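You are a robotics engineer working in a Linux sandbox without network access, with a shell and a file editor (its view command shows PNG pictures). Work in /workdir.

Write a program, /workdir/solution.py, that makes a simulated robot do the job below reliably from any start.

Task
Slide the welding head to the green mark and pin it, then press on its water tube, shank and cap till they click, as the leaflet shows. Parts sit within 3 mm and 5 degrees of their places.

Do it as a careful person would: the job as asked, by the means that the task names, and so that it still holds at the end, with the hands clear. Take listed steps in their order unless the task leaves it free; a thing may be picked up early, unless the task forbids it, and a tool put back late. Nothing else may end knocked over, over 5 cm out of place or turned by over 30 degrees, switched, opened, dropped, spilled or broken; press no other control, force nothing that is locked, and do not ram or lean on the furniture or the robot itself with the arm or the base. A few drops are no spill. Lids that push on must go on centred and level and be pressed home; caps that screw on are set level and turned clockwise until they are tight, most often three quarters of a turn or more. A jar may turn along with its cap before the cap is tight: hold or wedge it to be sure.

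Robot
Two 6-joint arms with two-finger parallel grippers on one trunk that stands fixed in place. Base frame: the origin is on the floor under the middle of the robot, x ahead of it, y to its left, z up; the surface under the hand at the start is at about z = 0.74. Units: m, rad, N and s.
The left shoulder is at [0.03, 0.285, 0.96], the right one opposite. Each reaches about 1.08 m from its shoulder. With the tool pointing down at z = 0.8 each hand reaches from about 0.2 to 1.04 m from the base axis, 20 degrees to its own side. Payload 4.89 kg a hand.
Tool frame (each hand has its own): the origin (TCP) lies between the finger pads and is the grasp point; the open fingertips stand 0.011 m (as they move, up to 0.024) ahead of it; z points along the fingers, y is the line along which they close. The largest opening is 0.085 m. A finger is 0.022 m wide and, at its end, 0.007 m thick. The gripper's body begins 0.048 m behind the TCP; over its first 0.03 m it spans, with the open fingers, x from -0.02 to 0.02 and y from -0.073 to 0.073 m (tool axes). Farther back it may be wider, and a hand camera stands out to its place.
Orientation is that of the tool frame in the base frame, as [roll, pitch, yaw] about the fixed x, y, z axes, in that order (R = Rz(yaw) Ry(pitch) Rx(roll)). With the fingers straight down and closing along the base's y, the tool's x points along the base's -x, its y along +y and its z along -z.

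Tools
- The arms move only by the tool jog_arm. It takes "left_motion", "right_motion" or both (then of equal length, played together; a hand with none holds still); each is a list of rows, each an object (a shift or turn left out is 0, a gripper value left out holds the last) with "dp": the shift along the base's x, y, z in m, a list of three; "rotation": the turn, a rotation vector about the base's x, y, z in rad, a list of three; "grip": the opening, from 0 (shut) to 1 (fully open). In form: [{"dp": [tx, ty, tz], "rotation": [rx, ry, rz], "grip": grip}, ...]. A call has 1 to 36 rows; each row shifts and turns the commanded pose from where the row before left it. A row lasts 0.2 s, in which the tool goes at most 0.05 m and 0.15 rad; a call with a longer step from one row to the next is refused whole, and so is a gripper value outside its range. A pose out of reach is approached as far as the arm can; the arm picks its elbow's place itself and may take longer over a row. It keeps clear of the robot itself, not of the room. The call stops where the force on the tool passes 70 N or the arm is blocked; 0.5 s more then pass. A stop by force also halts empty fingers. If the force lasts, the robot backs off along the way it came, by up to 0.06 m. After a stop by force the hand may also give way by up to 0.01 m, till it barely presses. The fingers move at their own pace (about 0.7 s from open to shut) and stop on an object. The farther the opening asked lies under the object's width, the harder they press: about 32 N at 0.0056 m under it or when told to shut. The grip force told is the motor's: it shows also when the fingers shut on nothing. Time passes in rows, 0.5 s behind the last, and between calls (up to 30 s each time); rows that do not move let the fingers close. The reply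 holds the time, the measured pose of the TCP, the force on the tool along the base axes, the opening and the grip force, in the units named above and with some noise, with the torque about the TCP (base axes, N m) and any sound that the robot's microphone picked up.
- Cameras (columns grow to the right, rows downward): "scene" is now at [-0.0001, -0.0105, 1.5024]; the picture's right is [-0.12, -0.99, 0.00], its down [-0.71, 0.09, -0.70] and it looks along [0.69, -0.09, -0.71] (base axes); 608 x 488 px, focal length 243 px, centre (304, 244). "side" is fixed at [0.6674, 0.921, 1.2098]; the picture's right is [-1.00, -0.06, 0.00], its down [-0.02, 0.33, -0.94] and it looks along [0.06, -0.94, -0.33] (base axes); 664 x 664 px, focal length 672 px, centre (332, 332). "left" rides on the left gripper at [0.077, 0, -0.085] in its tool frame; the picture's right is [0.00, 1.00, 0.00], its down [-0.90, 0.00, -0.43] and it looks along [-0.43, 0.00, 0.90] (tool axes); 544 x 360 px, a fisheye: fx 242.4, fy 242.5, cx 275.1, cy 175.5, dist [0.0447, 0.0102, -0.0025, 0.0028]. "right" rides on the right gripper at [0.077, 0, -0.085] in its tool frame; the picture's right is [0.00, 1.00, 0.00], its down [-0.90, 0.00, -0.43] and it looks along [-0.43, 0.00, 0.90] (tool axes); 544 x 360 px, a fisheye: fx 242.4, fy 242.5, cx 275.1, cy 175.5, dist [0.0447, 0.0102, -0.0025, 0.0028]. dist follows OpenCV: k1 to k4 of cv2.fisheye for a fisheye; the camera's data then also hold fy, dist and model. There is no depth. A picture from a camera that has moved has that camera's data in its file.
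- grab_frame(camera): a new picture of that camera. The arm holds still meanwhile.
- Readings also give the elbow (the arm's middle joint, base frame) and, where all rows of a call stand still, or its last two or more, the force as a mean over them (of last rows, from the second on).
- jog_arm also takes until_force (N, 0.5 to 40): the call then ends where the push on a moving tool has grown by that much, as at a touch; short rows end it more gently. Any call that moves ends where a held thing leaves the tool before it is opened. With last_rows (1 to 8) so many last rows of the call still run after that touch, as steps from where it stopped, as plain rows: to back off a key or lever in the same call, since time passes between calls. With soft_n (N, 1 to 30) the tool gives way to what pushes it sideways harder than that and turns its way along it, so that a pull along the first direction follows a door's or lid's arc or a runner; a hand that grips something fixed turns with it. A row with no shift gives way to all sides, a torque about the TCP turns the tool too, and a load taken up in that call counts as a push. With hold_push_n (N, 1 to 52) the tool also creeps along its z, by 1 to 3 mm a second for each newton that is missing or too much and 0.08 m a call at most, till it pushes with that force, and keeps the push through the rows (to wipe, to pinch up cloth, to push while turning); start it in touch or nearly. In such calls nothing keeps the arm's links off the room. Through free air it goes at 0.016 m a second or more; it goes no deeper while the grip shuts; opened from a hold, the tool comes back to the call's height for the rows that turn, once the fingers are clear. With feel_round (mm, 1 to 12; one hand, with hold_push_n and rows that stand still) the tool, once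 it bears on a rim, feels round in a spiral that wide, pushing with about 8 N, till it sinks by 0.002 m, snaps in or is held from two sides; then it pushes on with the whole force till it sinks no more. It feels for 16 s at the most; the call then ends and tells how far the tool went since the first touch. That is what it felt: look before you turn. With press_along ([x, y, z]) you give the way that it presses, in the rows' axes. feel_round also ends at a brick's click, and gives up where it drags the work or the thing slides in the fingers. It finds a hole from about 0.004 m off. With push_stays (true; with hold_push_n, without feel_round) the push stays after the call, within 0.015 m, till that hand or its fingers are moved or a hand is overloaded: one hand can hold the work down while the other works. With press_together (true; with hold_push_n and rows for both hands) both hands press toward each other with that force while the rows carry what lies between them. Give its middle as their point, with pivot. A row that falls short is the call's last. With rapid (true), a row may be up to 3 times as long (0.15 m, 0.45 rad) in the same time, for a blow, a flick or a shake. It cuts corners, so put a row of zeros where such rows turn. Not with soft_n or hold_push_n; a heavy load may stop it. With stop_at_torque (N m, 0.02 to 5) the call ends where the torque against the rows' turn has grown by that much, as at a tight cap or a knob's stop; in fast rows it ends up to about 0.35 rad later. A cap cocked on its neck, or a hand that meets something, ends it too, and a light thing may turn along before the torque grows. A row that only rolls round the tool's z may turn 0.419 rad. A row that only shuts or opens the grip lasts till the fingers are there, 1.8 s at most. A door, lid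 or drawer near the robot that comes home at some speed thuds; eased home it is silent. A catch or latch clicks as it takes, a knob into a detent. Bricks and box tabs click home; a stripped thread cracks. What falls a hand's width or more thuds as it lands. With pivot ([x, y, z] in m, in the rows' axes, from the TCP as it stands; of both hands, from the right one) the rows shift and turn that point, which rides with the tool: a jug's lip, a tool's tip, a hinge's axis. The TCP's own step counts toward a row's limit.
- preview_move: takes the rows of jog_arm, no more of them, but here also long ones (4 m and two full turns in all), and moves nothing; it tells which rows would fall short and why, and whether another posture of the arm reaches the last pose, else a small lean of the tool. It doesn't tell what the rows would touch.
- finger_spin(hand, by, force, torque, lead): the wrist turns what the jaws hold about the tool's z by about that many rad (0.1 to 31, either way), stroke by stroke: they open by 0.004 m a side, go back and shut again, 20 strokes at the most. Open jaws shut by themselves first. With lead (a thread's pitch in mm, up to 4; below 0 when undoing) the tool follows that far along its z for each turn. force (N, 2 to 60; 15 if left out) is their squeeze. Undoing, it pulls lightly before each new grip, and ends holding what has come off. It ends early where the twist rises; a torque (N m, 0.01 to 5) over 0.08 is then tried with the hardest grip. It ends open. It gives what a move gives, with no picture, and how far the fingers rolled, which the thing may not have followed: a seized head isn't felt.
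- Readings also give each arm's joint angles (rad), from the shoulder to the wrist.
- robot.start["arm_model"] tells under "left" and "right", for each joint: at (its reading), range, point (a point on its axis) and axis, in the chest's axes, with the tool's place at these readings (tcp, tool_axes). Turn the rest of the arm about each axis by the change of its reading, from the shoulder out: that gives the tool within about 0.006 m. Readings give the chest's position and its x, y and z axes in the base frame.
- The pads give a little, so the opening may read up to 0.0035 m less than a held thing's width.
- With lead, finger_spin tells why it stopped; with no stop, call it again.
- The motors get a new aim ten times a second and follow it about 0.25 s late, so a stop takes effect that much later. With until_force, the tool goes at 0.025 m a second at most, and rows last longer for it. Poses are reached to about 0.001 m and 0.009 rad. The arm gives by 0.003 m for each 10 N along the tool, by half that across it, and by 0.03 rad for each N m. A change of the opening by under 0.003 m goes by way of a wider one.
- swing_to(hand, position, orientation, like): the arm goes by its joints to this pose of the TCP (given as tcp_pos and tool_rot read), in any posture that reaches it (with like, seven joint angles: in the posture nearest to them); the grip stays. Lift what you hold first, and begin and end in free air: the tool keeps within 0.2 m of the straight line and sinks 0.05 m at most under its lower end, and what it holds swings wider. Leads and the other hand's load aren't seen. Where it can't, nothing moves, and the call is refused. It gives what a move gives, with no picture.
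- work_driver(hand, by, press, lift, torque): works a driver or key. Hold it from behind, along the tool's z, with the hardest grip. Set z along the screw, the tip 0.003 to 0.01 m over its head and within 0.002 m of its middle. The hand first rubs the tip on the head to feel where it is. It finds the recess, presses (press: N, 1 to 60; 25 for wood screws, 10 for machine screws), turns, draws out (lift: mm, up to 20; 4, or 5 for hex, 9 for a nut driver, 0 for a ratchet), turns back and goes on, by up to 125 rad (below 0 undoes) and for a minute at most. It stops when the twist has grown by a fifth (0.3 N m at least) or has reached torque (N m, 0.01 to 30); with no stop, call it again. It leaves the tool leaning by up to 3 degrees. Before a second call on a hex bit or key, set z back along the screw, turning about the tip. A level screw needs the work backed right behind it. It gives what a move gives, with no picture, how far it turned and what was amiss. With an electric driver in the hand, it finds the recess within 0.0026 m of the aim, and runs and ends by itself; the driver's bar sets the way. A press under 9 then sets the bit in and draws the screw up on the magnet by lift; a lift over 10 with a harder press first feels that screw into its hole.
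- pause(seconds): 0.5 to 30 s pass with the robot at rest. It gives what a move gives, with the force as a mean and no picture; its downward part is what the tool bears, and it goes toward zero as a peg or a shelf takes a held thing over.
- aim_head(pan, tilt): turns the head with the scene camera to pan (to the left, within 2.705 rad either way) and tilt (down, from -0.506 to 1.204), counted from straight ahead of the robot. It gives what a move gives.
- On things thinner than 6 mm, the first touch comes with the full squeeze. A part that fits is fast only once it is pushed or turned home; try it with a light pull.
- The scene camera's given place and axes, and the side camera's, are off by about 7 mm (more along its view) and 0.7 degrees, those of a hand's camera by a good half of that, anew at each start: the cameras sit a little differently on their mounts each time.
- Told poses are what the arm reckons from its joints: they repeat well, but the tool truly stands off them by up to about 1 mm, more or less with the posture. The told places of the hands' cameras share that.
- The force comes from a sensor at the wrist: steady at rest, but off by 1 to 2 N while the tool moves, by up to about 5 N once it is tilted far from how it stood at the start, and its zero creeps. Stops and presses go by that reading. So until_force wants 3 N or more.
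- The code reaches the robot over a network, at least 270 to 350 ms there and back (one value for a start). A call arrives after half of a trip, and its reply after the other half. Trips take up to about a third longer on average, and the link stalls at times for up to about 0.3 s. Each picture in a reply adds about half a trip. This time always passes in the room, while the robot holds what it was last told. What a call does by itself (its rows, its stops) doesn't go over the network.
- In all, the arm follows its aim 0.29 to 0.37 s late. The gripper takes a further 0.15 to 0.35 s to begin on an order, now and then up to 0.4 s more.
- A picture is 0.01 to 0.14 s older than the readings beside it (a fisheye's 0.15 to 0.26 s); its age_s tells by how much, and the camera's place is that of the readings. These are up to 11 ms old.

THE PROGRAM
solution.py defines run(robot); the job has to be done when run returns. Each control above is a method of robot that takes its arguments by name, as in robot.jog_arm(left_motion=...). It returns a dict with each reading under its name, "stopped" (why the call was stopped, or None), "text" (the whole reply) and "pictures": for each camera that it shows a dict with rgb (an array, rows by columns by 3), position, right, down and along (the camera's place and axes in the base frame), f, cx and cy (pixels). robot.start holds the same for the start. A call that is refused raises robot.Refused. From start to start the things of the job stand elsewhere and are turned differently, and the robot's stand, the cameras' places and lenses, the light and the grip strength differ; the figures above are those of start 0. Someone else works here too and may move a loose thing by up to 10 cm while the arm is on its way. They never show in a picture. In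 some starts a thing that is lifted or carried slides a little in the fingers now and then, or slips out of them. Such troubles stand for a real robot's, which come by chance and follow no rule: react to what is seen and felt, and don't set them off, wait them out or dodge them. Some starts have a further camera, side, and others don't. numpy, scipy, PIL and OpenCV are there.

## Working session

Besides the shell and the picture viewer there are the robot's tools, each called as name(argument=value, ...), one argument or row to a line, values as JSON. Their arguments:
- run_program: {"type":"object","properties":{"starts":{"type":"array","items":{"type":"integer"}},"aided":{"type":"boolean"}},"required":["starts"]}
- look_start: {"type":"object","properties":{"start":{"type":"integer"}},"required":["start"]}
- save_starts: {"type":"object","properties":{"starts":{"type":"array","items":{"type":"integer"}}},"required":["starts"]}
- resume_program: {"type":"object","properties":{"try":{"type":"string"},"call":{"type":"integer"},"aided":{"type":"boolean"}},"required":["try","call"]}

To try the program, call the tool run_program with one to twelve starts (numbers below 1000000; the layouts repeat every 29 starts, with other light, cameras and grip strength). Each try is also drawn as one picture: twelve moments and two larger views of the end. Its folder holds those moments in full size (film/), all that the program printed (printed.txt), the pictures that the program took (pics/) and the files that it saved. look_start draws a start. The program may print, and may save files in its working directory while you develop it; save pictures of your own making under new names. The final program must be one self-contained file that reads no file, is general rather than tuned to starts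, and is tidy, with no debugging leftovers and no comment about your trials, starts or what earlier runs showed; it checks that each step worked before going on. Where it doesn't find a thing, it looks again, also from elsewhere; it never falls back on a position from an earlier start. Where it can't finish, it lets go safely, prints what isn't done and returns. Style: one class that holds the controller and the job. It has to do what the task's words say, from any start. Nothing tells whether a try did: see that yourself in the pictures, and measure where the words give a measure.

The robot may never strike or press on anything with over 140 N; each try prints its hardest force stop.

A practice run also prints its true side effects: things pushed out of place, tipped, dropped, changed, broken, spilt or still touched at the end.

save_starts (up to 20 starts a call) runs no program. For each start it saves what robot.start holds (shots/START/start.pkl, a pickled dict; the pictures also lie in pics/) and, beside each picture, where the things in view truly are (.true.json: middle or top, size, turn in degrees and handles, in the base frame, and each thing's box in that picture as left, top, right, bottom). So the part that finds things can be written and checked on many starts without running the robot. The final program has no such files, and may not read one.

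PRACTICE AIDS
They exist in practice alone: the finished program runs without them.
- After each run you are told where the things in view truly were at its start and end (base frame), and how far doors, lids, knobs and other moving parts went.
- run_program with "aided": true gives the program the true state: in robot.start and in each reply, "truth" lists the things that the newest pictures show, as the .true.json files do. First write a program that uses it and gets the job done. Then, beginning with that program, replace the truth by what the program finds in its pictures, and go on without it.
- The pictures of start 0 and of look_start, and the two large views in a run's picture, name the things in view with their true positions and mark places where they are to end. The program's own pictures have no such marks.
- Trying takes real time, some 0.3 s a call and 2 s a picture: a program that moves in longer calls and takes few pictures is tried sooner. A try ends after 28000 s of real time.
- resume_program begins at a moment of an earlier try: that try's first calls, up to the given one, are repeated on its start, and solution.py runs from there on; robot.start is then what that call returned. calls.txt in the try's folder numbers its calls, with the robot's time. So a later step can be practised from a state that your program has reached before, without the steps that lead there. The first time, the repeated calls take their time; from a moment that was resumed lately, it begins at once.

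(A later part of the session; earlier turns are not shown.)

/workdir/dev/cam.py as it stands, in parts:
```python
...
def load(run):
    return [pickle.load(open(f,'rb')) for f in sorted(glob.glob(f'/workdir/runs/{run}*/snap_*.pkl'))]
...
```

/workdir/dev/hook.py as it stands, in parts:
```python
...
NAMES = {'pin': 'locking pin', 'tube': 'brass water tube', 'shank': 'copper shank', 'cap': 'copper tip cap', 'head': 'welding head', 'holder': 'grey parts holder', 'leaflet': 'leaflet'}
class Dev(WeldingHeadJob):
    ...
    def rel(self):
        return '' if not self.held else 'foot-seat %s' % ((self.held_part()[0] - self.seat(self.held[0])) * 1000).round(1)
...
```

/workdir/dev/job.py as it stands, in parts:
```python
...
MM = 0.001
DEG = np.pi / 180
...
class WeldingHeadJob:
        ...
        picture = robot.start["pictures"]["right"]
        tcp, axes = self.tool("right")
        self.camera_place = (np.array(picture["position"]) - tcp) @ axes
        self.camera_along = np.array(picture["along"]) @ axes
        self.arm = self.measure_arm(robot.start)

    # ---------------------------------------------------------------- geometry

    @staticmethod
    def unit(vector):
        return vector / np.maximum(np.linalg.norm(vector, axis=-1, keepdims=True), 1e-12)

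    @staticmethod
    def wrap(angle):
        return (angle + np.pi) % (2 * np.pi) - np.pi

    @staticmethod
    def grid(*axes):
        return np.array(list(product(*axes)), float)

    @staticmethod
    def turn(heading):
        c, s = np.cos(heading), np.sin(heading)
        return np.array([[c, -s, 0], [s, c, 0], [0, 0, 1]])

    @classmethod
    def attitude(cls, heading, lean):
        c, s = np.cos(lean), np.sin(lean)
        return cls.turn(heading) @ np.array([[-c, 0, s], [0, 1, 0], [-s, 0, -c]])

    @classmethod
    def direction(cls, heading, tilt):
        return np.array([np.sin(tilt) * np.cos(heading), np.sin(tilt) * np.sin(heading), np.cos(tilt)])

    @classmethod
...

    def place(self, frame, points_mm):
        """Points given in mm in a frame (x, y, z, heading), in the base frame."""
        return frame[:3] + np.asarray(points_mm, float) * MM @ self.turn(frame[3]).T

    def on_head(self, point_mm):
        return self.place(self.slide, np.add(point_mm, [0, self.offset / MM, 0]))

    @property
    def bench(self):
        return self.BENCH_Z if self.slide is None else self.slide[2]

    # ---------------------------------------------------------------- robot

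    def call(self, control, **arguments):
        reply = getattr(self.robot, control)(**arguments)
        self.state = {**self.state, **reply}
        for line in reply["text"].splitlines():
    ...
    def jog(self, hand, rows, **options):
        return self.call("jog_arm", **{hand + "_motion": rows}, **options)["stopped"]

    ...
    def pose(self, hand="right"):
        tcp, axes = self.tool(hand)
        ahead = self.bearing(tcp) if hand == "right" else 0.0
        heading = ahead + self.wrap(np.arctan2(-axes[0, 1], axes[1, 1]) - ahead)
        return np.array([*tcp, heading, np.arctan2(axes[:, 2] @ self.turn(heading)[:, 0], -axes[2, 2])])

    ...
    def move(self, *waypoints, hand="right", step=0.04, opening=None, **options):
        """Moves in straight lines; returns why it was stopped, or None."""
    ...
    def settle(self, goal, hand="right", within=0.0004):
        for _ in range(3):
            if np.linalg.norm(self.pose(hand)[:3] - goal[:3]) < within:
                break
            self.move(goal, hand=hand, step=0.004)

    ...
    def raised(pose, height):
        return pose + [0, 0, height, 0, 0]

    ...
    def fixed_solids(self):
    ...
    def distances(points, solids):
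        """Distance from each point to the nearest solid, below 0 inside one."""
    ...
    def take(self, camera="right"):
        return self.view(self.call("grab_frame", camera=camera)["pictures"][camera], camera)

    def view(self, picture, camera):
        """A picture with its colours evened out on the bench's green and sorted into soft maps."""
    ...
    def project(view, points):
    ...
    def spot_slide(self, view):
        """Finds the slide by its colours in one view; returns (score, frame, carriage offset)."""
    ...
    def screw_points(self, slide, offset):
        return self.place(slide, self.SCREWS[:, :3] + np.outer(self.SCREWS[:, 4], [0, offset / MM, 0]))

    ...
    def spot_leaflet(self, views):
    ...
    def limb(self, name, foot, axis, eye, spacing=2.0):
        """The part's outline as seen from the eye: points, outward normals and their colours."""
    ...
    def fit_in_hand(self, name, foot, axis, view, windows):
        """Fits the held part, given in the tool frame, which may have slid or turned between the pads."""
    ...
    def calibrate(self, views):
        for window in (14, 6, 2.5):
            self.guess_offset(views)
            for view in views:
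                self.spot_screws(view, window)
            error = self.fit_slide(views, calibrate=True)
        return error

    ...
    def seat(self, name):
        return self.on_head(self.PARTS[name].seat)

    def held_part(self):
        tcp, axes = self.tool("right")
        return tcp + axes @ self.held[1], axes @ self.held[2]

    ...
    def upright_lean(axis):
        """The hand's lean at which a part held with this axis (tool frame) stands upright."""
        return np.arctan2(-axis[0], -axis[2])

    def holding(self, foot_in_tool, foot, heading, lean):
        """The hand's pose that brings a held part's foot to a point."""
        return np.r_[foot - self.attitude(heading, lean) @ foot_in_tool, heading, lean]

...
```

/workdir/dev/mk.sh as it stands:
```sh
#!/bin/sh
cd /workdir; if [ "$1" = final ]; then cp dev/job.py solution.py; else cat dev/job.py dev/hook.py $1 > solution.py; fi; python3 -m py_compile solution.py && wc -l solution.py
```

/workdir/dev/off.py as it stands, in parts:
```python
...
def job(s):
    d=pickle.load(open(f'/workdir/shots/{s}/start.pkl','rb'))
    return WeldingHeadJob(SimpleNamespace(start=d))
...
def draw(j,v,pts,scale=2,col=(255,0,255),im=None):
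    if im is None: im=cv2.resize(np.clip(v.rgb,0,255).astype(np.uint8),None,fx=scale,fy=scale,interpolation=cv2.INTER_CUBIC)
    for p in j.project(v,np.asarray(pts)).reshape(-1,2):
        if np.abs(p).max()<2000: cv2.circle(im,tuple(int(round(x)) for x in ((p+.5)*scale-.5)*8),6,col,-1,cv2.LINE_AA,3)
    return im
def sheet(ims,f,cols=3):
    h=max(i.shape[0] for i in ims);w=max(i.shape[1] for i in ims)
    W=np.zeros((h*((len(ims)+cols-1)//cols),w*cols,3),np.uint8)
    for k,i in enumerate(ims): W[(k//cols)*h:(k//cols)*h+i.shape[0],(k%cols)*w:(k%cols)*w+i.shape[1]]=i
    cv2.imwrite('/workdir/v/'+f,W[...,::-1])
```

```bash
cd /workdir/dev; cat >> off.py <<'EOF'
def snap(run,n,j=None):
    f=glob.glob(f'/workdir/runs/{run}*/snap_{n:03d}_*.pkl')[0];s=pickle.load(open(f,'rb'))
    if j is None: j=job(int(f.split('start')[1].split('/')[0])%29)
    vars(j).update(s['job']);j.state={**j.state,**s['r']};j.truth=s['truth']
    return j,j.view(s['pic'],f.split('_')[-1][:-4])
EOF
cat > t5.py <<'EOF'
from off import *
j,v=snap('012',1)
print(j.slide,j.offset,j.leaflet,j.pose())
print(j.spot_slide(v))
print(j.calibrate([v]),v.screws,j.slide,j.offset,j.mount)
print(j.spot_leaflet([v]))
sheet([draw(j,v,j.screw_points(j.slide,j.offset))],'a.png',1)
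EOF
python3 t5.py
```

```text
[0.5567 0.0492 0.74   0.0357] 0.05 [0.7387 0.2741 0.74   0.1347] [ 0.4983 -0.1578  0.8796  1.3464  0.875 ]
(np.float32(0.7689876), array([0.5638, 0.043 , 0.74  , 0.0032]), np.float64(0.04000000000000001))
0.021129139487726434 {1: array([286.2669, 100.6939]), 3: array([185.5505, 115.3177])} [0.5663 0.0543 0.7399 0.0017] 0.04200000000000007 [-0.      0.0031 -0.0008  0.0024  0.0003  0.0013]
(np.float32(0.6734327), array([0.7619, 0.2333, 0.7399, 0.2239]))
```

View /workdir/v/a.png

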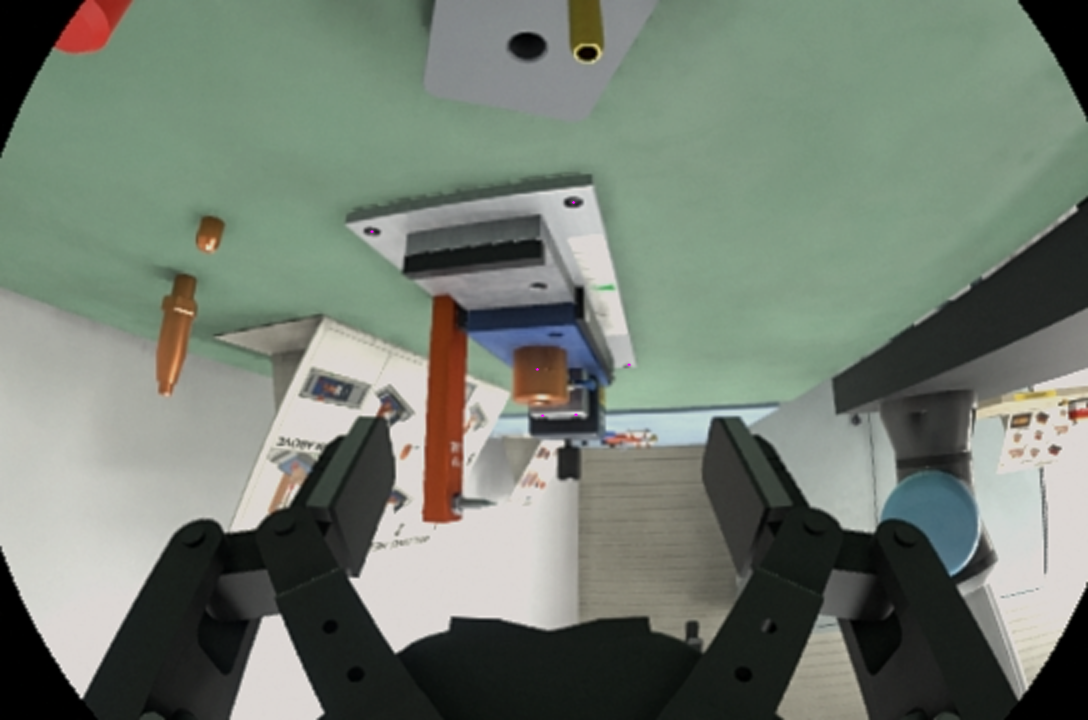

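```bash
cd /workdir/dev; cat > ed.py <<'EOF'
import sys
class Ed:
    def __init__(s,f='/workdir/dev/job.py'): s.f=f; s.s=open(f).read()
    def rep(s,a,b,n=1):
        assert s.s.count(a)==n,(a,s.s.count(a)); s.s=s.s.replace(a,b)
    def method(s,name,new):
        i=s.s.index('    def %s('%name)
        while s.s[:i].endswith(('    @staticmethod\n','    @classmethod\n','    @property\n')): i=s.s.rindex('    @',0,i)
        k=s.s.index('    def %s('%name)+5
        import re
        m=re.search(r'\n\n(    def |    @|    # ----|\ndef )',s.s[k:])
        e=k+m.start()+1
        s.s=s.s[:i]+(new.strip('\n')+'\n' if new.strip() else '')+s.s[e+(0 if new.strip() else 1):]
    def save(s): open(s.f,'w').write(s.s)
EOF
python3 - <<'EOF'
from ed import Ed
e=Ed()
e.rep("        sight = self.fixed_solids()\n","        sight = [solid for solid in self.fixed_solids() if self.distances(target[None], [solid])[0] > 0.003]\n")
e.rep("self.place(self.slide, [0, 40, 40]), self.slide[3] + heading * DEG, lean * DEG, distance)","self.on_head([-10, 0, 83]), self.slide[3] + heading * DEG, lean * DEG, distance)")
e.rep("""((0, 10, 0.36), (70, 10, 0.27), (-45, 20, 0.27), (20, 35, 0.24), (100, 20, 0.3),
                                        (-20, 10, 0.3), (45, 25, 0.3))""","""((0, 0, 0.32), (70, 5, 0.25), (-45, 10, 0.25), (20, 25, 0.22), (100, 10, 0.27),
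                                        (-20, 0, 0.27), (45, 15, 0.27))""")
e.rep("self.on_head([0, 20, 70]), False","self.on_head([0, 10, 83]), False")
e.save()
EOF
./mk.sh
```

```text
1542 solution.py
```

run_program(
  starts=[28],
  aided=true,
)

```text
start 28: the program ran to its end; ended at 312 s after 160 calls; force stops 0; side effects: none; picture: runs/013_start28/film.png
truly, at the start (base frame, m): locking pin middle [0.593, -0.257, 0.765], turned -105.0 degrees; brass water tube middle [0.479, -0.218, 0.78], turned -121.0 degrees; copper shank middle [0.826, -0.047, 0.788], turned -44.0 degrees; copper tip cap middle [0.723, -0.105, 0.75], turned -148.0 degrees; welding head middle [0.565, 0.175, 0.792], slid to 0.0 (shut 0.0, open 0.05); grey parts holder middle [0.479, -0.218, 0.752], turned -121.0 degrees; leaflet middle [0.832, 0.286, 0.873], turned -83.0 degrees
truly, at the end (base frame, m): locking pin middle [0.543, 0.005, 0.776], turned -78.0 degrees; brass water tube middle [0.565, 0.049, 0.834], turned -121.0 degrees; copper shank middle [0.565, 0.049, 0.85], turned -70.0 degrees; copper tip cap middle [0.565, 0.049, 0.899], turned -174.0 degrees; grey parts holder middle [0.479, -0.218, 0.752], turned -120.0 degrees
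truly, parts that move: welding head slides from 0 (shut) to 50 (open) mm: 0 at the start, 0 to 51.2 on the way, 50.5 at the end
d: pop'] F [-0.5, 1.3, -2.6] w 0.0244 foot-seat [ 0.6 -0.1  7.2]
 237.1 c118    . {'until_force': 4} ['heard: snap', 'stopped in row 10 : TOUCH'] F [-2.5, 1.7, -3.4] w 0.0244 foot-seat [-1.  0. -0.]
 238.6 c119    . {'until_force': 4} ['stopped in row 4 : TOUCH'] F [-2.8, 0.6, -1.7] w 0.0244 foot-seat [-1.   0.1 -0. ]
 240.7 c120    . {'hold_push_n': 5} [] F [-3.0, -0.3, 2.2] w 0.0244 foot-seat [-1.   0.1 -0. ]
 240.7 c120   push_home [] -> (True, 'foot-seat [-1.   0.1 -0. ]') (pic 30, cpu 0.0)
 248.9 c125    seen_on_seat ['shank'] -> -0.0010000000000000002 (pic 31, cpu 0.1)
 248.9 c125   secure ['shank'] -> True (pic 31, cpu 0.1)
 248.9 c125  fit_part ['shank'] -> True (pic 31, cpu 2.1)
 256.0 c129   inspect ['cap'] -> (True, 'cap [ 0.723 -0.105  0.75 ] t0 err [-0.1 -0.2 -0.4] t0 holder [ 0.475  -0.2202  0.7397  1.0606]') (pic 33, cpu 0.7)
 256.0 c129   plan_grip ['cap'] -> head 25 lean 20 h 4.5 open 36 cost 0.0 (pic 33, cpu 0.0)
 260.7 c132    refresh_grip ['cap'] -> shift [ 0.4  0.  -0. ] (pic 34, cpu 0.1)
 267.7 c135    refresh_grip ['cap'] -> shift [-0.8  0.5 -0. ] (pic 35, cpu 0.1)
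 274.9 c141    pic 36 held centre true-believed [0.3 0.1 0.5] tilt 0 0.1
 274.9 c141    fit_in_hand ['cap'] -> d [-0.2 -0.1 -0. ] lean 0.1 share 0.96 (pic 36, cpu 0.0)
 277.6 c142   pick ['cap'] -> (True, 0.0159, 21.9, array([ 6.5697,  0.    , 28.1955])) (pic 36, cpu 0.2)
 281.5 c144    pic 37 held centre true-believed [ 0.6 -0.2  0.8] tilt 0 0.2
 281.5 c144    measure_slide [] -> (True, [0, 1, 3, 4, 5], array([0.5651, 0.0491, 0.7395, 0.002 ]), np.float64(-0.0)) (pic 37, cpu 0.0)
 281.5 c144    check_in_hand [] -> (True, array([ 6.5697,  0.    , 28.1955]), np.float64(19.7)) (pic 37, cpu 0.1)
 289.8 c149   aim_part [] -> (True, 'foot-seat [ 0.1  0.1 12.1]', array([-0., 20.])) (pic 37, cpu 0.2)
 294.2 c151    . {'until_force': 4} ['stopped in row 11 : TOUCH'] F [-0.5, 0.6, 1.3] w 0.0159 foot-seat [-0.3  0.5  1.4]
 295.9 c152    . {'until_force': 4} ['stopped in row 4 : TOUCH'] F [-0.1, 1.8, 0.8] w 0.0159 foot-seat [-0.4  0.4  1.4]
 298.0 c153    . {'hold_push_n': 12} ['heard: snap'] F [-1.5, -0.7, 12.5] w 0.0159 foot-seat [-0.4  0.3  0.2]
 298.0 c153   push_home [] -> (True, 'foot-seat [-0.4  0.3  0.2]') (pic 37, cpu 0.0)
 306.2 c158    seen_on_seat ['cap'] -> 0.00025 (pic 38, cpu 0.1)
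 306.2 c158   secure ['cap'] -> True (pic 38, cpu 0.1)
 306.2 c158  fit_part ['cap'] -> True (pic 38, cpu 1.3)
Done: the head is pinned at the mark, and tube, shank and cap have clicked home.
```

```bash
cd /workdir; cut -c1-330 runs/013_start28/printed.txt
```

```text
  21.5 c9  find_slide [] -> ([[0, 1, 3, 4, 5], [0, 3, 4, 5], [1, 2, 3, 4, 5], [0, 1, 4, 5]], array([0.5648, 0.0496, 0.7399, 0.0016]), np.float64(0.0502), array([ 0.1927,  3.1248, -6.3643, -1.1365, -3.9436,  2.1293]), 'leaflet', array([0.7381, 0.2743, 0.7399, 0.135 ])) (pic 4, cpu 2.5)
  21.5 c9  spot_mark [] -> -0.0004117717733770432 (pic 4, cpu 0.0)
  29.8 c14  survey [] -> pin [ 0.593 -0.258  0.765] t0 err [ 0.1 -0.7  0.3] t0 | tube [ 0.479 -0.219  0.78 ] t1 err [ 0.3 -0.7 -0.3] t0 | shank [ 0.826 -0.047  0.788] t0 err [-0.3 -0.2  0.4] t0 | cap [ 0.723 -0.105  0.75 ] t0 err [ 0.2  0.2 -0.2] t0 holder [ 0.4773 -0.2169  0.7399  1.0338] (pic 6, cpu 4.2)
  37.4 c16   measure_slide [] -> (False, [1, 3], array([0.5648, 0.0496, 0.7399, 0.0016]), np.float64(0.0502)) (pic 7, cpu 0.0)
  37.4 c16   measure_slide [] -> (False, [1, 3], array([0.5648, 0.0496, 0.7399, 0.0016]), np.float64(0.042)) (pic 7, cpu 0.0)
  40.4 c18   measure_slide [] -> (True, [0, 1, 3, 5], array([0.5655, 0.0496, 0.7399, 0.0015]), np.float64(0.0504)) (pic 8, cpu 0.0)
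  53.0 c23   measure_slide [] -> (True, [0, 1, 3, 4, 5], array([0.5654, 0.0495, 0.7399, 0.0014]), np.float64(-0.0005)) (pic 9, cpu 0.0)
  57.0 c26   measure_slide [] -> (True, [0, 1, 3, 4, 5], array([0.5655, 0.0496, 0.7398, 0.0014]), np.float64(-0.0008)) (pic 10, cpu 0.0)
  61.1 c27  slide_head [] -> 0.0512 (pic 10, cpu 0.4)
  68.9 c31   inspect ['pin'] -> (True, 'pin [ 0.592 -0.258  0.765] t0 err [-0.7 -0.9  0.3] t0 | tube [ 0.478 -0.219  0.78 ] t0 err [-1.  -0.5 -0.2] t0 | shank [ 0.826 -0.047  0.788] t0 err [-0.3 -0.2  0.4] t0 | cap [ 0.723 -0.105  0.75 ] t0 err [ 0.2  0.2 -0.2] t0 holder [ 0.48   -0.221   0.7398  1.0383]') (pic 12, cpu 1.7)
  68.9 c31   plan_grip ['pin'] -> head 17 lean 20 h 39 open 43 cost 0.4 (pic 12, cpu 0.1)
  73.6 c33    refresh_grip ['pin'] -> shift [ 0.3 -0.  -0.1] (pic 13, cpu 0.0)
  79.2 c36    refresh_grip ['pin'] -> shift [-0.3  0.1 -0.2] (pic 14, cpu 0.1)
  84.7 c40    pic 15 held centre true-believed [0.8 0.6 1. ] tilt 0 0.0
  84.7 c40    fit_in_hand ['pin'] -> d [-3.5 -0.5  2.4] lean -3.2 share 0.78 (pic 15, cpu 0.0)
  87.2 c41   pick ['pin'] -> (True, 0.0229, 21.8, array([19.1517, -0.    , 60.3656])) (pic 15, cpu 0.2)
  91.2 c43    pic 16 held centre true-believed [0.1 0.2 0.5] tilt 0 0.2
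  91.2 c43    measure_slide [] -> (True, [1, 3, 4, 5], array([0.5647, 0.0493, 0.7397, 0.0014]), np.float64(-0.0007)) (pic 16, cpu 0.0)
  91.2 c43    check_in_hand [] -> (True, array([21.1185,  0.4963, 59.6306]), np.float64(22.8)) (pic 16, cpu 0.1)
 100.0 c48   aim_part [] -> (True, 'foot-seat [-0.1  0.7 31.7]', array([45., 23.])) (pic 16, cpu 0.2)
 101.7 c49    . {'until_force': 4} ['stopped in row 4 : TOUCH'] F [0.7, 0.1, -0.9] w 0.0226 foot-seat [ 0.2  0.6 27.6]
 106.2 c51    . {'until_force': 4} ['stopped in row 4 : TOUCH'] F [0.3, 0.7, 0.0] w 0.0226 foot-seat [-0.4  0.1  7.4]
 107.7 c52    . {'until_force': 4} ['stopped in row 3 : TOUCH'] F [0.0, 0.8, -0.1] w 0.0226 foot-seat [-0.4  0.2  7.3]
 116.7 c53    . {'hold_push_n': 8, 'feel_round': 4} ['the right tool went since the first touch: [-0.0019, -0.0013, -0.0004]', 'stopped in row 5 : it sank and bears again, or is held from two sides'] F [1.7, 0.3, -0.3] w 0.0226 foot-seat [-0.8 -0.6 -0.1]
 118.3 c54    . {'until_force': 4} ['stopped in row 4 : TOUCH'] F [0.9, 1.0, -0.6] w 0.0226 foot-seat [-0.7 -0.2 -0.3]
 120.4 c55    . {'hold_push_n': 6} [] F [0.2, 0.0, 6.3] w 0.0226 foot-seat [-0.8 -0.  -0.4]
 120.4 c55   push_home [] -> (True, 'foot-seat [-0.8 -0.  -0.4]') (pic 16, cpu 0.0)
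 128.0 c60    seen_on_seat ['pin'] -> 0.0017500000000000003 (pic 17, cpu 0.0)
 128.0 c60   secure ['pin'] -> True (pic 17, cpu 0.0)
 128.0 c60  fit_part ['pin'] -> True (pic 17, cpu 2.2)
 135.5 c65   inspect ['tube'] -> (True, 'tube [ 0.478 -0.219  0.78 ] t0 err [-0.8 -0.8 -0.3] t0 | shank [ 0.826 -0.047  0.788] t0 err [-0.3 -0.2  0.4] t0 | cap [ 0.723 -0.105  0.75 ] t0 err [ 0.2  0.2 -0.2] t0 holder [ 0.475  -0.2202  0.7397  1.0606]') (pic 19, cpu 0.9)
 135.5 c65   plan_grip ['tube'] -> head 26 lean 20 h 38 open 26 cost 0.2 (pic 19, cpu 0.0)
 139.3 c67    refresh_grip ['tube'] -> shift [-0.2 -0.2 -0. ] (pic 20, cpu 0.0)
 144.8 c70    refresh_grip ['tube'] -> shift [-0.3 -0.  -0. ] (pic 21, cpu 0.0)
 152.2 c76    pic 22 held centre true-believed [1.3 0.2 0.4] tilt 0 0.4
 152.2 c76    fit_in_hand ['tube'] -> d [-1.1 -0.   0.4] lean -1.1 share 1.00 (pic 22, cpu 0.0)
 154.8 c77   pick ['tube'] -> (True, 0.0059, 20.1, array([18.4912,  0.    , 59.3224])) (pic 22, cpu 0.2)
 158.4 c79    pic 23 held centre true-believed [0.8 0.3 0.2] tilt 0 0.1
 158.4 c79    measure_slide [] -> (True, [0, 1, 3, 4, 5], array([0.5649, 0.049 , 0.7396, 0.0016]), np.float64(-0.0003)) (pic 23, cpu 0.0)
 158.4 c79    check_in_hand [] -> (True, array([18.4534, -0.4904, 61.2972]), np.float64(19.2)) (pic 23, cpu 0.1)
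 167.8 c84   aim_part [] -> (True, 'foot-seat [ 0.1  1.2 23.9]', array([ 0., 20.])) (pic 23, cpu 0.2)
 173.6 c86    . {'until_force': 4} ['heard: snap', 'stopped in row 12 : TOUCH'] F [-0.4, 0.9, -2.9] w 0.0059 foot-seat [ 0.  -0.2 -1.9]
 175.2 c87    . {'until_force': 4} ['stopped in row 4 : TOUCH'] F [-0.4, 0.5, -0.3] w 0.0059 foot-seat [-0.1  0.2 -1.9]
 177.3 c88    . {'hold_push_n': 5} [] F [-1.3, -0.5, 5.9] w 0.0059 foot-seat [-0.1  0.4 -1.9]
 177.3 c88   push_home [] -> (True, 'foot-seat [-0.1  0.4 -1.9]') (pic 23, cpu 0.0)
 185.5 c93    seen_on_seat ['tube'] -> -0.00025 (pic 24, cpu 0.1)
 185.5 c93   secure ['tube'] -> True (pic 24, cpu 0.1)
 185.5 c93  fit_part ['tube'] -> True (pic 24, cpu 1.4)
 193.9 c98   inspect ['shank'] -> (True, 'shank [ 0.825 -0.047  0.788] t0 err [-0.7 -0.4  0.4] t0 | cap [ 0.723 -0.105  0.75 ] t0 err [-0.2  0.1 -0.2] t0 holder [ 0.475  -0.2202  0.7397  1.0606]') (pic 26, cpu 1.5)
 193.9 c98   plan_grip ['shank'] -> head 26 lean 20 h 38 open 44 cost 0.0 (pic 26, cpu 0.0)
 198.2 c100    refresh_grip ['shank'] -> shift [ 0.1 -0.3 -0.1] (pic 27, cpu 0.1)
 203.9 c103    refresh_grip ['shank'] -> shift [-0.3  0.  -0.3] (pic 28, cpu 0.1)
 211.1 c108    pic 29 held centre true-believed [ 0.9  0.7 -0.1] tilt 0 0.3
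 211.1 c108    fit_in_hand ['shank'] -> d [-0.5 -0.4  0.6] lean -0.8 share 0.97 (pic 29, cpu 0.0)
 213.6 c109   pick ['shank'] -> (True, 0.0244, 21.6, array([18.1311, -0.    , 59.6088])) (pic 29, cpu 0.2)
 217.9 c111    pic 30 held centre true-believed [1.1 0.6 0.2] tilt 1 0.3
 217.9 c111    measure_slide [] -> (True, [0, 1, 3, 4, 5], array([0.565 , 0.0493, 0.7396, 0.0019]), np.float64(-0.0)) (pic 30, cpu 0.0)
 217.9 c111    check_in_hand [] -> (True, array([18.1311, -0.    , 59.6088]), np.float64(19.8)) (pic 30, cpu 0.1)
 227.2 c116   aim_part [] -> (True, 'foot-seat [ 0.7 -0.7 69. ]', array([ 0., 20.])) (pic 30, cpu 0.2)
 234.3 c117    . {'until_force': 4} ['heard: pop'] F [-0.5, 1.3, -2.6] w 0.0244 foot-seat [ 0.6 -0.1  7.2]
 237.1 c118    . {'until_force': 4} ['heard: snap', 'stopped in row 10 : TOUCH'] F [-2.5, 1.7, -3.4] w 0.0244 foot-seat [-1.  0. -0.]
 238.6 c119    . {'until_force': 4} ['stopped in row 4 : TOUCH'] F [-2.8, 0.6, -1.7] w 0.0244 foot-seat [-1.   0.1 -0. ]
 240.7 c120    . {'hold_push_n': 5} [] F [-3.0, -0.3, 2.2] w 0.0244 foot-seat [-1.   0.1 -0. ]
 240.7 c120   push_home [] -> (True, 'foot-seat [-1.   0.1 -0. ]') (pic 30, cpu 0.0)
 248.9 c125    seen_on_seat ['shank'] -> -0.0010000000000000002 (pic 31, cpu 0.1)
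 248.9 c125   secure ['shank'] -> True (pic 31, cpu 0.1)
 248.9 c125  fit_part ['shank'] -> True (pic 31, cpu 2.1)
 256.0 c129   inspect ['cap'] -> (True, 'cap [ 0.723 -0.105  0.75 ] t0 err [-0.1 -0.2 -0.4] t0 holder [ 0.475  -0.2202  0.7397  1.0606]') (pic 33, cpu 0.7)
 256.0 c129   plan_grip ['cap'] -> head 25 lean 20 h 4.5 open 36 cost 0.0 (pic 33, cpu 0.0)
 260.7 c132    refresh_grip ['cap'] -> shift [ 0.4  0.  -0. ] (pic 34, cpu 0.1)
 267.7 c135    refresh_grip ['cap'] -> shift [-0.8  0.5 -0. ] (pic 35, cpu 0.1)
 274.9 c141    pic 36 held centre true-believed [0.3 0.1 0.5] tilt 0 0.1
 274.9 c141    fit_in_hand ['cap'] -> d [-0.2 -0.1 -0. ] lean 0.1 share 0.96 (pic 36, cpu 0.0)
 277.6 c142   pick ['cap'] -> (True, 0.0159, 21.9, array([ 6.5697,  0.    , 28.1955])) (pic 36, cpu 0.2)
 281.5 c144    pic 37 held centre true-believed [ 0.6 -0.2  0.8] tilt 0 0.2
 281.5 c144    measure_slide [] -> (True, [0, 1, 3, 4, 5], array([0.5651, 0.0491, 0.7395, 0.002 ]), np.float64(-0.0)) (pic 37, cpu 0.0)
 281.5 c144    check_in_hand [] -> (True, array([ 6.5697,  0.    , 28.1955]), np.float64(19.7)) (pic 37, cpu 0.1)
 289.8 c149   aim_part [] -> (True, 'foot-seat [ 0.1  0.1 12.1]', array([-0., 20.])) (pic 37, cpu 0.2)
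 294.2 c151    . {'until_force': 4} ['stopped in row 11 : TOUCH'] F [-0.5, 0.6, 1.3] w 0.0159 foot-seat [-0.3  0.5  1.4]
 295.9 c152    . {'until_force': 4} ['stopped in row 4 : TOUCH'] F [-0.1, 1.8, 0.8] w 0.0159 foot-seat [-0.4  0.4  1.4]
 298.0 c153    . {'hold_push_n': 12} ['heard: snap'] F [-1.5, -0.7, 12.5] w 0.0159 foot-seat [-0.4  0.3  0.2]
 298.0 c153   push_home [] -> (True, 'foot-seat [-0.4  0.3  0.2]') (pic 37, cpu 0.0)
 306.2 c158    seen_on_seat ['cap'] -> 0.00025 (pic 38, cpu 0.1)
 306.2 c158   secure ['cap'] -> True (pic 38, cpu 0.1)
 306.2 c158  fit_part ['cap'] -> True (pic 38, cpu 1.3)
Done: the head is pinned at the mark, and tube, shank and cap have clicked home.
```

```bash
cd /workdir/dev; cat >> off.py <<'EOF'
def crop(im,c,w,h,scale):
    x,y=(np.array(c)*scale).astype(int);x0=int(np.clip(x-w//2,0,im.shape[1]-w));y0=int(np.clip(y-h//2,0,im.shape[0]-h));return im[y0:y0+h,x0:x0+w]
EOF
cat > t6.py <<'EOF'
from off import *
ims=[]
for n in map(int,sys.argv[2:]):
    j,v=snap(sys.argv[1],n);name=j.held[0]
    f,a=j.held_part();pts=j.limb(name,f,a,v.eye)[0]
    r=j.fit_in_hand(*j.held,v,(3,1.5));tcp,ax=v.tool
    print(n,name,(r[0]-j.held[1])*1000,(j.upright_lean(r[1])-j.upright_lean(j.held[2]))/DEG,r[2])
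    im=draw(j,v,pts,4,(255,255,0))
    im=draw(j,v,j.limb(name,tcp+ax@r[0],ax@r[1],v.eye)[0],4,(0,255,255),im)
    m=cv2.resize(v.free,None,fx=4,fy=4,interpolation=cv2.INTER_NEAREST);im[cv2.morphologyEx(m,cv2.MORPH_GRADIENT,np.ones((2,2)))>0]=(255,0,255)
    ims.append(crop(im,j.project(v,pts).mean(0),400,700,4))
sheet(ims,'a.png',4)
EOF
python3 t6.py 013 15 16 22 23 29 30 36 37
```

```text
15 pin [-3.5362 -0.4679  2.3523] -3.2173704169904362 0.7777777633744859
16 pin [-1.2945  0.062   1.0294] -0.7242806799295645 0.8813559172651539
22 tube [-1.143  -0.0369  0.402 ] -1.090209474191577 0.9999999230769291
23 tube [-0.1884 -0.52   -0.0163] 0.03706390076941089 0.999999974358975
29 shank [-0.4512 -0.4008  0.6229] -0.8054268642745078 0.9661016785406495
30 shank [-1.2915 -0.5475  0.5916] -1.3268218198424422 0.9999999830508478
36 cap [-0.2023 -0.0957 -0.0314] 0.12913502392787934 0.9583332934027794
37 cap [-0.8164 -0.3608 -0.1678] -0.7495986088729032 0.9999999500000024
```

View /workdir/v/a.png

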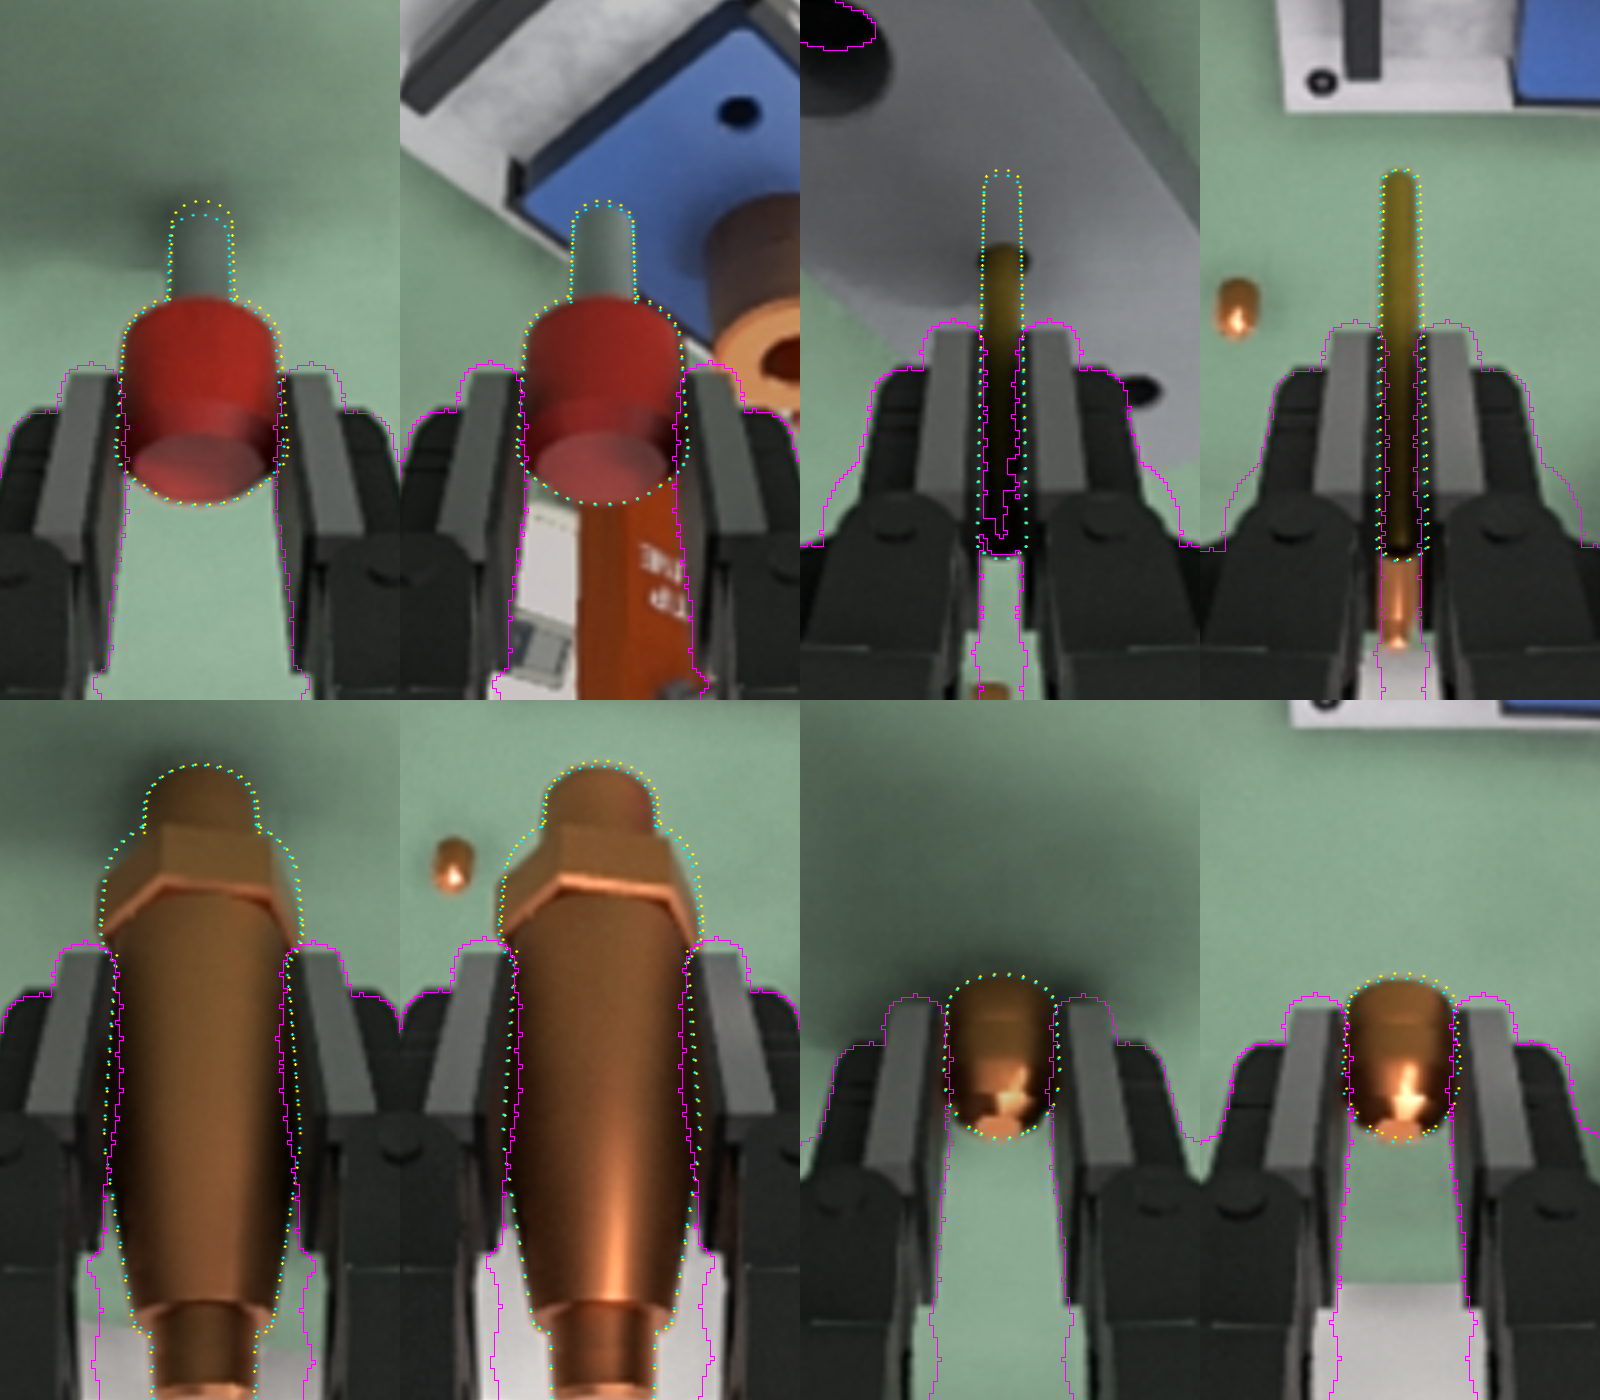

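```bash
cd /workdir/dev; cat >> hook.py <<'EOF'


def resumed(robot, run, n):
    import glob
    j = Dev(robot)
    vars(j).update(pickle.load(open(glob.glob(f'/workdir/runs/{run}*/snap_{n:03d}_*.pkl')[0], 'rb'))['job'])
    return j


def tell(j, *names):
    r = j.robot.grab_frame(camera='side' if 'side' in j.robot.start['pictures'] else 'scene')
    for t in r.get('truth', []):
        if t['name'] in [NAMES[n] for n in names]: print('     truth', t['name'], t['centre'], t.get('tilt'), t.get('foot_top_z'))
EOF
cat > x1.py <<'EOF'

def run(robot):
    j = resumed(robot, '013', 30)
    p0 = j.pose(); seat = j.seat('shank')
    for dx, dy in ((-0.7, 0), (0.8, 0), (-2.2, 0), (-0.7, 1.5)):
        j.sounds = []
        j.move(j.holding(j.held[1], seat + np.array([dx, dy, 70]) * MM, 0, p0[4]))
        j.settle(j.holding(j.held[1], seat + np.array([dx, dy, 70]) * MM, 0, p0[4]))
        print('offset', dx, dy)
        for h in (60, 45, 30, 22, 18, 14, 11, 8, 6, 4):
            st = j.move(j.holding(j.held[1], seat + np.array([dx, dy, h]) * MM, 0, p0[4]), step=0.002, until_force=4)
            j.jog('right', [{}] * 2)
            print('  ', j.rel(), j.state['right_force'], j.state['right_torque'], st and 'stop', j.sounds)
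            if j.sounds: break
        j.move(j.raised(j.pose(), 0.075 - (j.held_part()[0] - seat)[2]), step=0.004)
        print('up', j.sounds); tell(j, 'tube')
        if j.sounds: break
    j.move(j.raised(j.pose(), 0.03)); j.take(); tell(j, 'tube')
EOF
./mk.sh dev/x1.py
```

```text
1573 solution.py
```

resume_program(
  try="013_start28",
  call=116,
  aided=true,
)

```text
start 28: the program crashed; ended at 227 s after 0 calls; force stops 0; side effects: wh shank is still touched; picture: runs/014_start28/film.png
truly, at the start (base frame, m): locking pin middle [0.593, -0.257, 0.765], turned -105.0 degrees; brass water tube middle [0.479, -0.218, 0.78], turned -121.0 degrees; copper shank middle [0.826, -0.047, 0.788], turned -44.0 degrees; copper tip cap middle [0.723, -0.105, 0.75], turned -148.0 degrees; welding head middle [0.565, 0.175, 0.792], slid to 0.0 (shut 0.0, open 0.05); grey parts holder middle [0.479, -0.218, 0.752], turned -121.0 degrees; leaflet middle [0.832, 0.286, 0.873], turned -83.0 degrees
truly, at the end (base frame, m): locking pin middle [0.543, 0.005, 0.776], turned -78.0 degrees; brass water tube middle [0.565, 0.049, 0.834], turned -121.0 degrees; copper shank middle [0.567, 0.049, 0.919], turned -70.0 degrees; copper tip cap middle [0.723, -0.105, 0.75], turned -148.0 degrees; welding head middle [0.565, 0.124, 0.792], slid to 0.0505 (shut 0.0, open 0.05); grey parts holder middle [0.479, -0.218, 0.752], turned -120.0 degrees; leaflet middle [0.832, 0.286, 0.873], turned -83.0 degrees
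truly, parts that move: welding head slides from 0 (shut) to 50 (open) mm: 0 at the start, 0 to 51.2 on the way, 50.5 at the end
Traceback (most recent call last):
  File "solution.py", line 1558, in run
    j = resumed(robot, '013', 30)
  File "solution.py", line 1547, in resumed
    j = Dev(robot)
  File "solution.py", line 90, in __init__
    picture = robot.start["pictures"]["right"]
              ~~~~~~~~~~~~~~~~~~~~~~~^^^^^^^^^
KeyError: 'right'
```

```bash
cd /workdir; cut -c1-230 runs/014_start28/printed.txt
```

```text
Traceback (most recent call last):
  File "solution.py", line 1558, in run
    j = resumed(robot, '013', 30)
  File "solution.py", line 1547, in resumed
    j = Dev(robot)
  File "solution.py", line 90, in __init__
    picture = robot.start["pictures"]["right"]
              ~~~~~~~~~~~~~~~~~~~~~~~^^^^^^^^^
KeyError: 'right'
```

```bash
cd /workdir/dev; python3 - <<'EOF'
s=open('hook.py').read()
s=s.replace("    j = Dev(robot)\n    vars(j)","    j = Dev.__new__(Dev); j.robot = robot; j.state = robot.start; j.truth = {}\n    vars(j)")
s=s.replace("camera='side' if 'side' in j.robot.start['pictures'] else 'scene'","camera='right'")
open('hook.py','w').write(s)
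EOF
./mk.sh dev/x1.py
```

```text
1573 solution.py
```

resume_program(
  try="013_start28",
  call=116,
  aided=true,
)

```text
start 28: the program ran to its end; ended at 279 s after 37 calls; force stops 0; side effects: wh shank is still touched; picture: runs/015_start28/film.png
truly, at the start (base frame, m): locking pin middle [0.593, -0.257, 0.765], turned -105.0 degrees; brass water tube middle [0.479, -0.218, 0.78], turned -121.0 degrees; copper shank middle [0.826, -0.047, 0.788], turned -44.0 degrees; copper tip cap middle [0.723, -0.105, 0.75], turned -148.0 degrees; welding head middle [0.565, 0.175, 0.792], slid to 0.0 (shut 0.0, open 0.05); grey parts holder middle [0.479, -0.218, 0.752], turned -121.0 degrees; leaflet middle [0.832, 0.286, 0.873], turned -83.0 degrees
truly, at the end (base frame, m): locking pin middle [0.543, 0.004, 0.777], turned -78.0 degrees; brass water tube middle [0.565, 0.049, 0.834], turned -121.0 degrees; copper shank middle [0.567, 0.048, 0.955], turned -70.0 degrees; copper tip cap middle [0.723, -0.105, 0.75], turned -148.0 degrees; welding head middle [0.565, 0.124, 0.792], slid to 0.0508 (shut 0.0, open 0.05); grey parts holder middle [0.479, -0.218, 0.752], turned -120.0 degrees; leaflet middle [0.832, 0.286, 0.873], turned -83.0 degrees
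truly, parts that move: welding head slides from 0 (shut) to 50 (open) mm: 0 at the start, 0 to 50.8 on the way, 50.8 at the end
offset -0.7 0
   foot-seat [-0.1 -0.6 59.8] [0.2, 0.3, -2.6] [0.03, 0.05, 0.0] None []
   foot-seat [-1.5  0.5 44.8] [-0.4, 0.8, -2.5] [-0.05, -0.05, -0.02] None []
   foot-seat [-0.8 -0.8 29.3] [-0.1, 1.4, -2.8] [-0.11, 0.0, -0.04] None []
   foot-seat [ 0.1  0.2 22.4] [-0.7, 1.1, -2.7] [-0.1, -0.08, -0.02] None []
   foot-seat [-0.6 -0.  18.6] [0.0, 1.1, -2.5] [-0.1, 0.01, -0.05] None []
   foot-seat [-1.1  0.4 13.7] [0.2, 1.0, -2.1] [-0.1, 0.08, -0.03] None []
   foot-seat [-0.9  0.1 11.1] [0.0, 3.5, -1.4] [0.06, 0.02, -0.01] None []
   foot-seat [-0.5 -0.1  8. ] [-0.1, 1.0, -2.4] [-0.04, 0.01, -0.04] None []
   foot-seat [-0.9 -0.1  5.3] [0.2, 1.2, -2.4] [-0.08, 0.06, -0.05] None []
   foot-seat [-0.8  0.1  4.3] [-0.3, 0.5, -2.2] [0.01, 0.01, 0.0] None []
up []
     truth brass water tube [0.565, 0.049, 0.834] 0 [0.8, 0.868]
offset 0.8 0
 272.8 c141    . {'until_force': 4} ['heard: pop'] F [-0.6, 1.0, -3.2] w 0.0244 foot-seat [ 1.3 -0.5 60. ]
   foot-seat [ 1.2 -0.4 60.2] [-0.8, 0.7, -2.9] [-0.02, -0.1, -0.02] None ['pop']
up ['pop']
     truth brass water tube [0.565, 0.049, 0.834] 0 [0.8, 0.868]
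 277.6 c145    pic 31 held centre true-believed [ 0.9 -0.2  0.5] tilt 0 0.2
     truth brass water tube [0.565, 0.049, 0.834] 0 [0.8, 0.868]
```

```bash
cd /workdir/dev; cat > x1.py <<'EOF'

def run(robot):
    j = resumed(robot, '013', 30)
    seat = j.seat('shank')
    def show(tag): print(tag, j.rel(), ((j.pose()[:3] - p0[:3]) * 1000).round(1), ((j.pose()[3:] - p0[3:]) * 1000).round(1), np.array(j.state['right_joint angles']))
    j.jog('right', [{'dp': [0, 0, 0.02]}] * 3); p0 = j.pose(); show('up')
    for i in range(12): j.jog('right', [{'dp': [0, 0, -0.001]}] * 2); show('down')
    j.jog('right', [{}] * 5); show('wait')
    for d in ([.3, 0, 0], [-.3, 0, 0], [0, .3, 0], [0, -.3, 0]):
        for i in range(6): j.jog('right', [{'dp': (np.array(d) * MM).tolist()}]); show(str(d))
    for i in range(4): j.jog('right', [{'dp': [0, 0, -0.001]}] * 6, until_force=4); show('down6')
EOF
./mk.sh dev/x1.py
```

```text
1566 solution.py
```

resume_program(
  try="013_start28",
  call=116,
)

```text
start 28: the program ran to its end; ended at 281 s after 42 calls; force stops 0; side effects: wh shank is still touched; picture: runs/016_start28/film.png
truly, at the start (base frame, m): locking pin middle [0.593, -0.257, 0.765], turned -105.0 degrees; brass water tube middle [0.479, -0.218, 0.78], turned -121.0 degrees; copper shank middle [0.826, -0.047, 0.788], turned -44.0 degrees; copper tip cap middle [0.723, -0.105, 0.75], turned -148.0 degrees; welding head middle [0.565, 0.175, 0.792], slid to 0.0 (shut 0.0, open 0.05); grey parts holder middle [0.479, -0.218, 0.752], turned -121.0 degrees; leaflet middle [0.832, 0.286, 0.873], turned -83.0 degrees
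truly, at the end (base frame, m): locking pin middle [0.543, 0.005, 0.776], turned -78.0 degrees; brass water tube middle [0.565, 0.049, 0.834], turned -121.0 degrees; copper shank middle [0.566, 0.049, 0.931], turned -70.0 degrees; copper tip cap middle [0.723, -0.105, 0.75], turned -148.0 degrees; welding head middle [0.565, 0.124, 0.792], slid to 0.0505 (shut 0.0, open 0.05); grey parts holder middle [0.479, -0.218, 0.752], turned -120.0 degrees; leaflet middle [0.832, 0.286, 0.873], turned -83.0 degrees
truly, parts that move: welding head slides from 0 (shut) to 50 (open) mm: 0 at the start, 0 to 50.5 on the way, 50.5 at the end
2.335 1.766 0.59 ]
[-0.3, 0, 0] foot-seat [  2.3  -0.1 105.1] [  1.5  -0.2 -23.4] [0. 2.] [0.623 0.415 0.    1.634 2.335 1.766 0.59 ]
[-0.3, 0, 0] foot-seat [  2.3  -0.1 105.1] [  1.5  -0.2 -23.4] [0. 2.] [0.623 0.415 0.    1.634 2.335 1.766 0.59 ]
[-0.3, 0, 0] foot-seat [  2.3  -0.1 105.2] [  1.5  -0.2 -23.3] [0. 2.] [0.623 0.415 0.    1.634 2.335 1.766 0.59 ]
[-0.3, 0, 0] foot-seat [  1.3   0.2 104.4] [  0.5   0.1 -24.1] [0. 2.] [0.623 0.415 0.    1.635 2.337 1.768 0.592]
[-0.3, 0, 0] foot-seat [  1.3   0.1 104.4] [  0.5   0.  -24.1] [0. 2.] [0.623 0.415 0.    1.635 2.337 1.768 0.592]
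[-0.3, 0, 0] foot-seat [  0.6   0.1 104.5] [ -0.2   0.  -24. ] [0. 2.] [0.625 0.414 0.    1.637 2.335 1.768 0.592]
[0, 0.3, 0] foot-seat [  0.7   0.1 104.6] [ -0.1   0.  -23.9] [0. 2.] [0.625 0.414 0.    1.637 2.335 1.768 0.592]
[0, 0.3, 0] foot-seat [  0.7   0.1 104.6] [ -0.1   0.  -23.9] [0. 2.] [0.625 0.414 0.    1.637 2.335 1.768 0.592]
[0, 0.3, 0] foot-seat [  0.6   1.2 104.6] [ -0.2   1.1 -23.9] [0. 2.] [0.625 0.415 0.    1.634 2.334 1.768 0.593]
[0, 0.3, 0] foot-seat [  0.7   1.2 104.7] [ -0.1   1.1 -23.8] [0. 2.] [0.625 0.415 0.    1.634 2.334 1.768 0.593]
[0, 0.3, 0] foot-seat [  0.7   1.2 104.7] [ -0.1   1.1 -23.8] [0. 2.] [0.625 0.415 0.    1.634 2.334 1.768 0.593]
[0, 0.3, 0] foot-seat [  0.9   2.1 104.8] [  0.1   2.  -23.7] [0. 2.] [0.627 0.417 0.    1.63  2.332 1.768 0.593]
[0, -0.3, 0] foot-seat [  0.9   2.1 104.9] [  0.1   2.  -23.6] [0. 2.] [0.627 0.417 0.    1.63  2.334 1.768 0.593]
[0, -0.3, 0] foot-seat [  0.8   1.1 104.5] [  0.   1. -24.] [0. 2.] [0.625 0.415 0.    1.634 2.335 1.768 0.593]
[0, -0.3, 0] foot-seat [  0.6   1.2 104.8] [ -0.2   1.1 -23.7] [0. 2.] [0.627 0.415 0.    1.634 2.335 1.768 0.593]
[0, -0.3, 0] foot-seat [  0.6   1.2 104.8] [ -0.2   1.1 -23.7] [0. 2.] [0.627 0.415 0.    1.634 2.335 1.768 0.593]
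[0, -0.3, 0] foot-seat [  0.8  -0.2 104.9] [  0.   -0.3 -23.6] [0. 2.] [0.625 0.414 0.    1.635 2.335 1.768 0.592]
[0, -0.3, 0] foot-seat [  0.8  -0.1 104.9] [  0.   -0.2 -23.6] [0. 2.] [0.625 0.414 0.    1.635 2.335 1.768 0.592]
down6 foot-seat [ 0.5  0.4 98.9] [ -0.3   0.3 -29.6] [0. 2.] [0.625 0.421 0.    1.644 2.349 1.768 0.592]
down6 foot-seat [ 1.   0.2 92.5] [  0.2   0.1 -36. ] [0. 2.] [0.625 0.428 0.    1.651 2.363 1.768 0.592]
down6 foot-seat [ 0.6  0.4 86.6] [ -0.2   0.3 -41.9] [0. 2.] [0.625 0.435 0.    1.658 2.377 1.768 0.592]
down6 foot-seat [ 0.2  0.5 80.6] [ -0.6   0.4 -47.9] [0. 2.] [0.625 0.442 0.    1.665 2.391 1.768 0.593]
```

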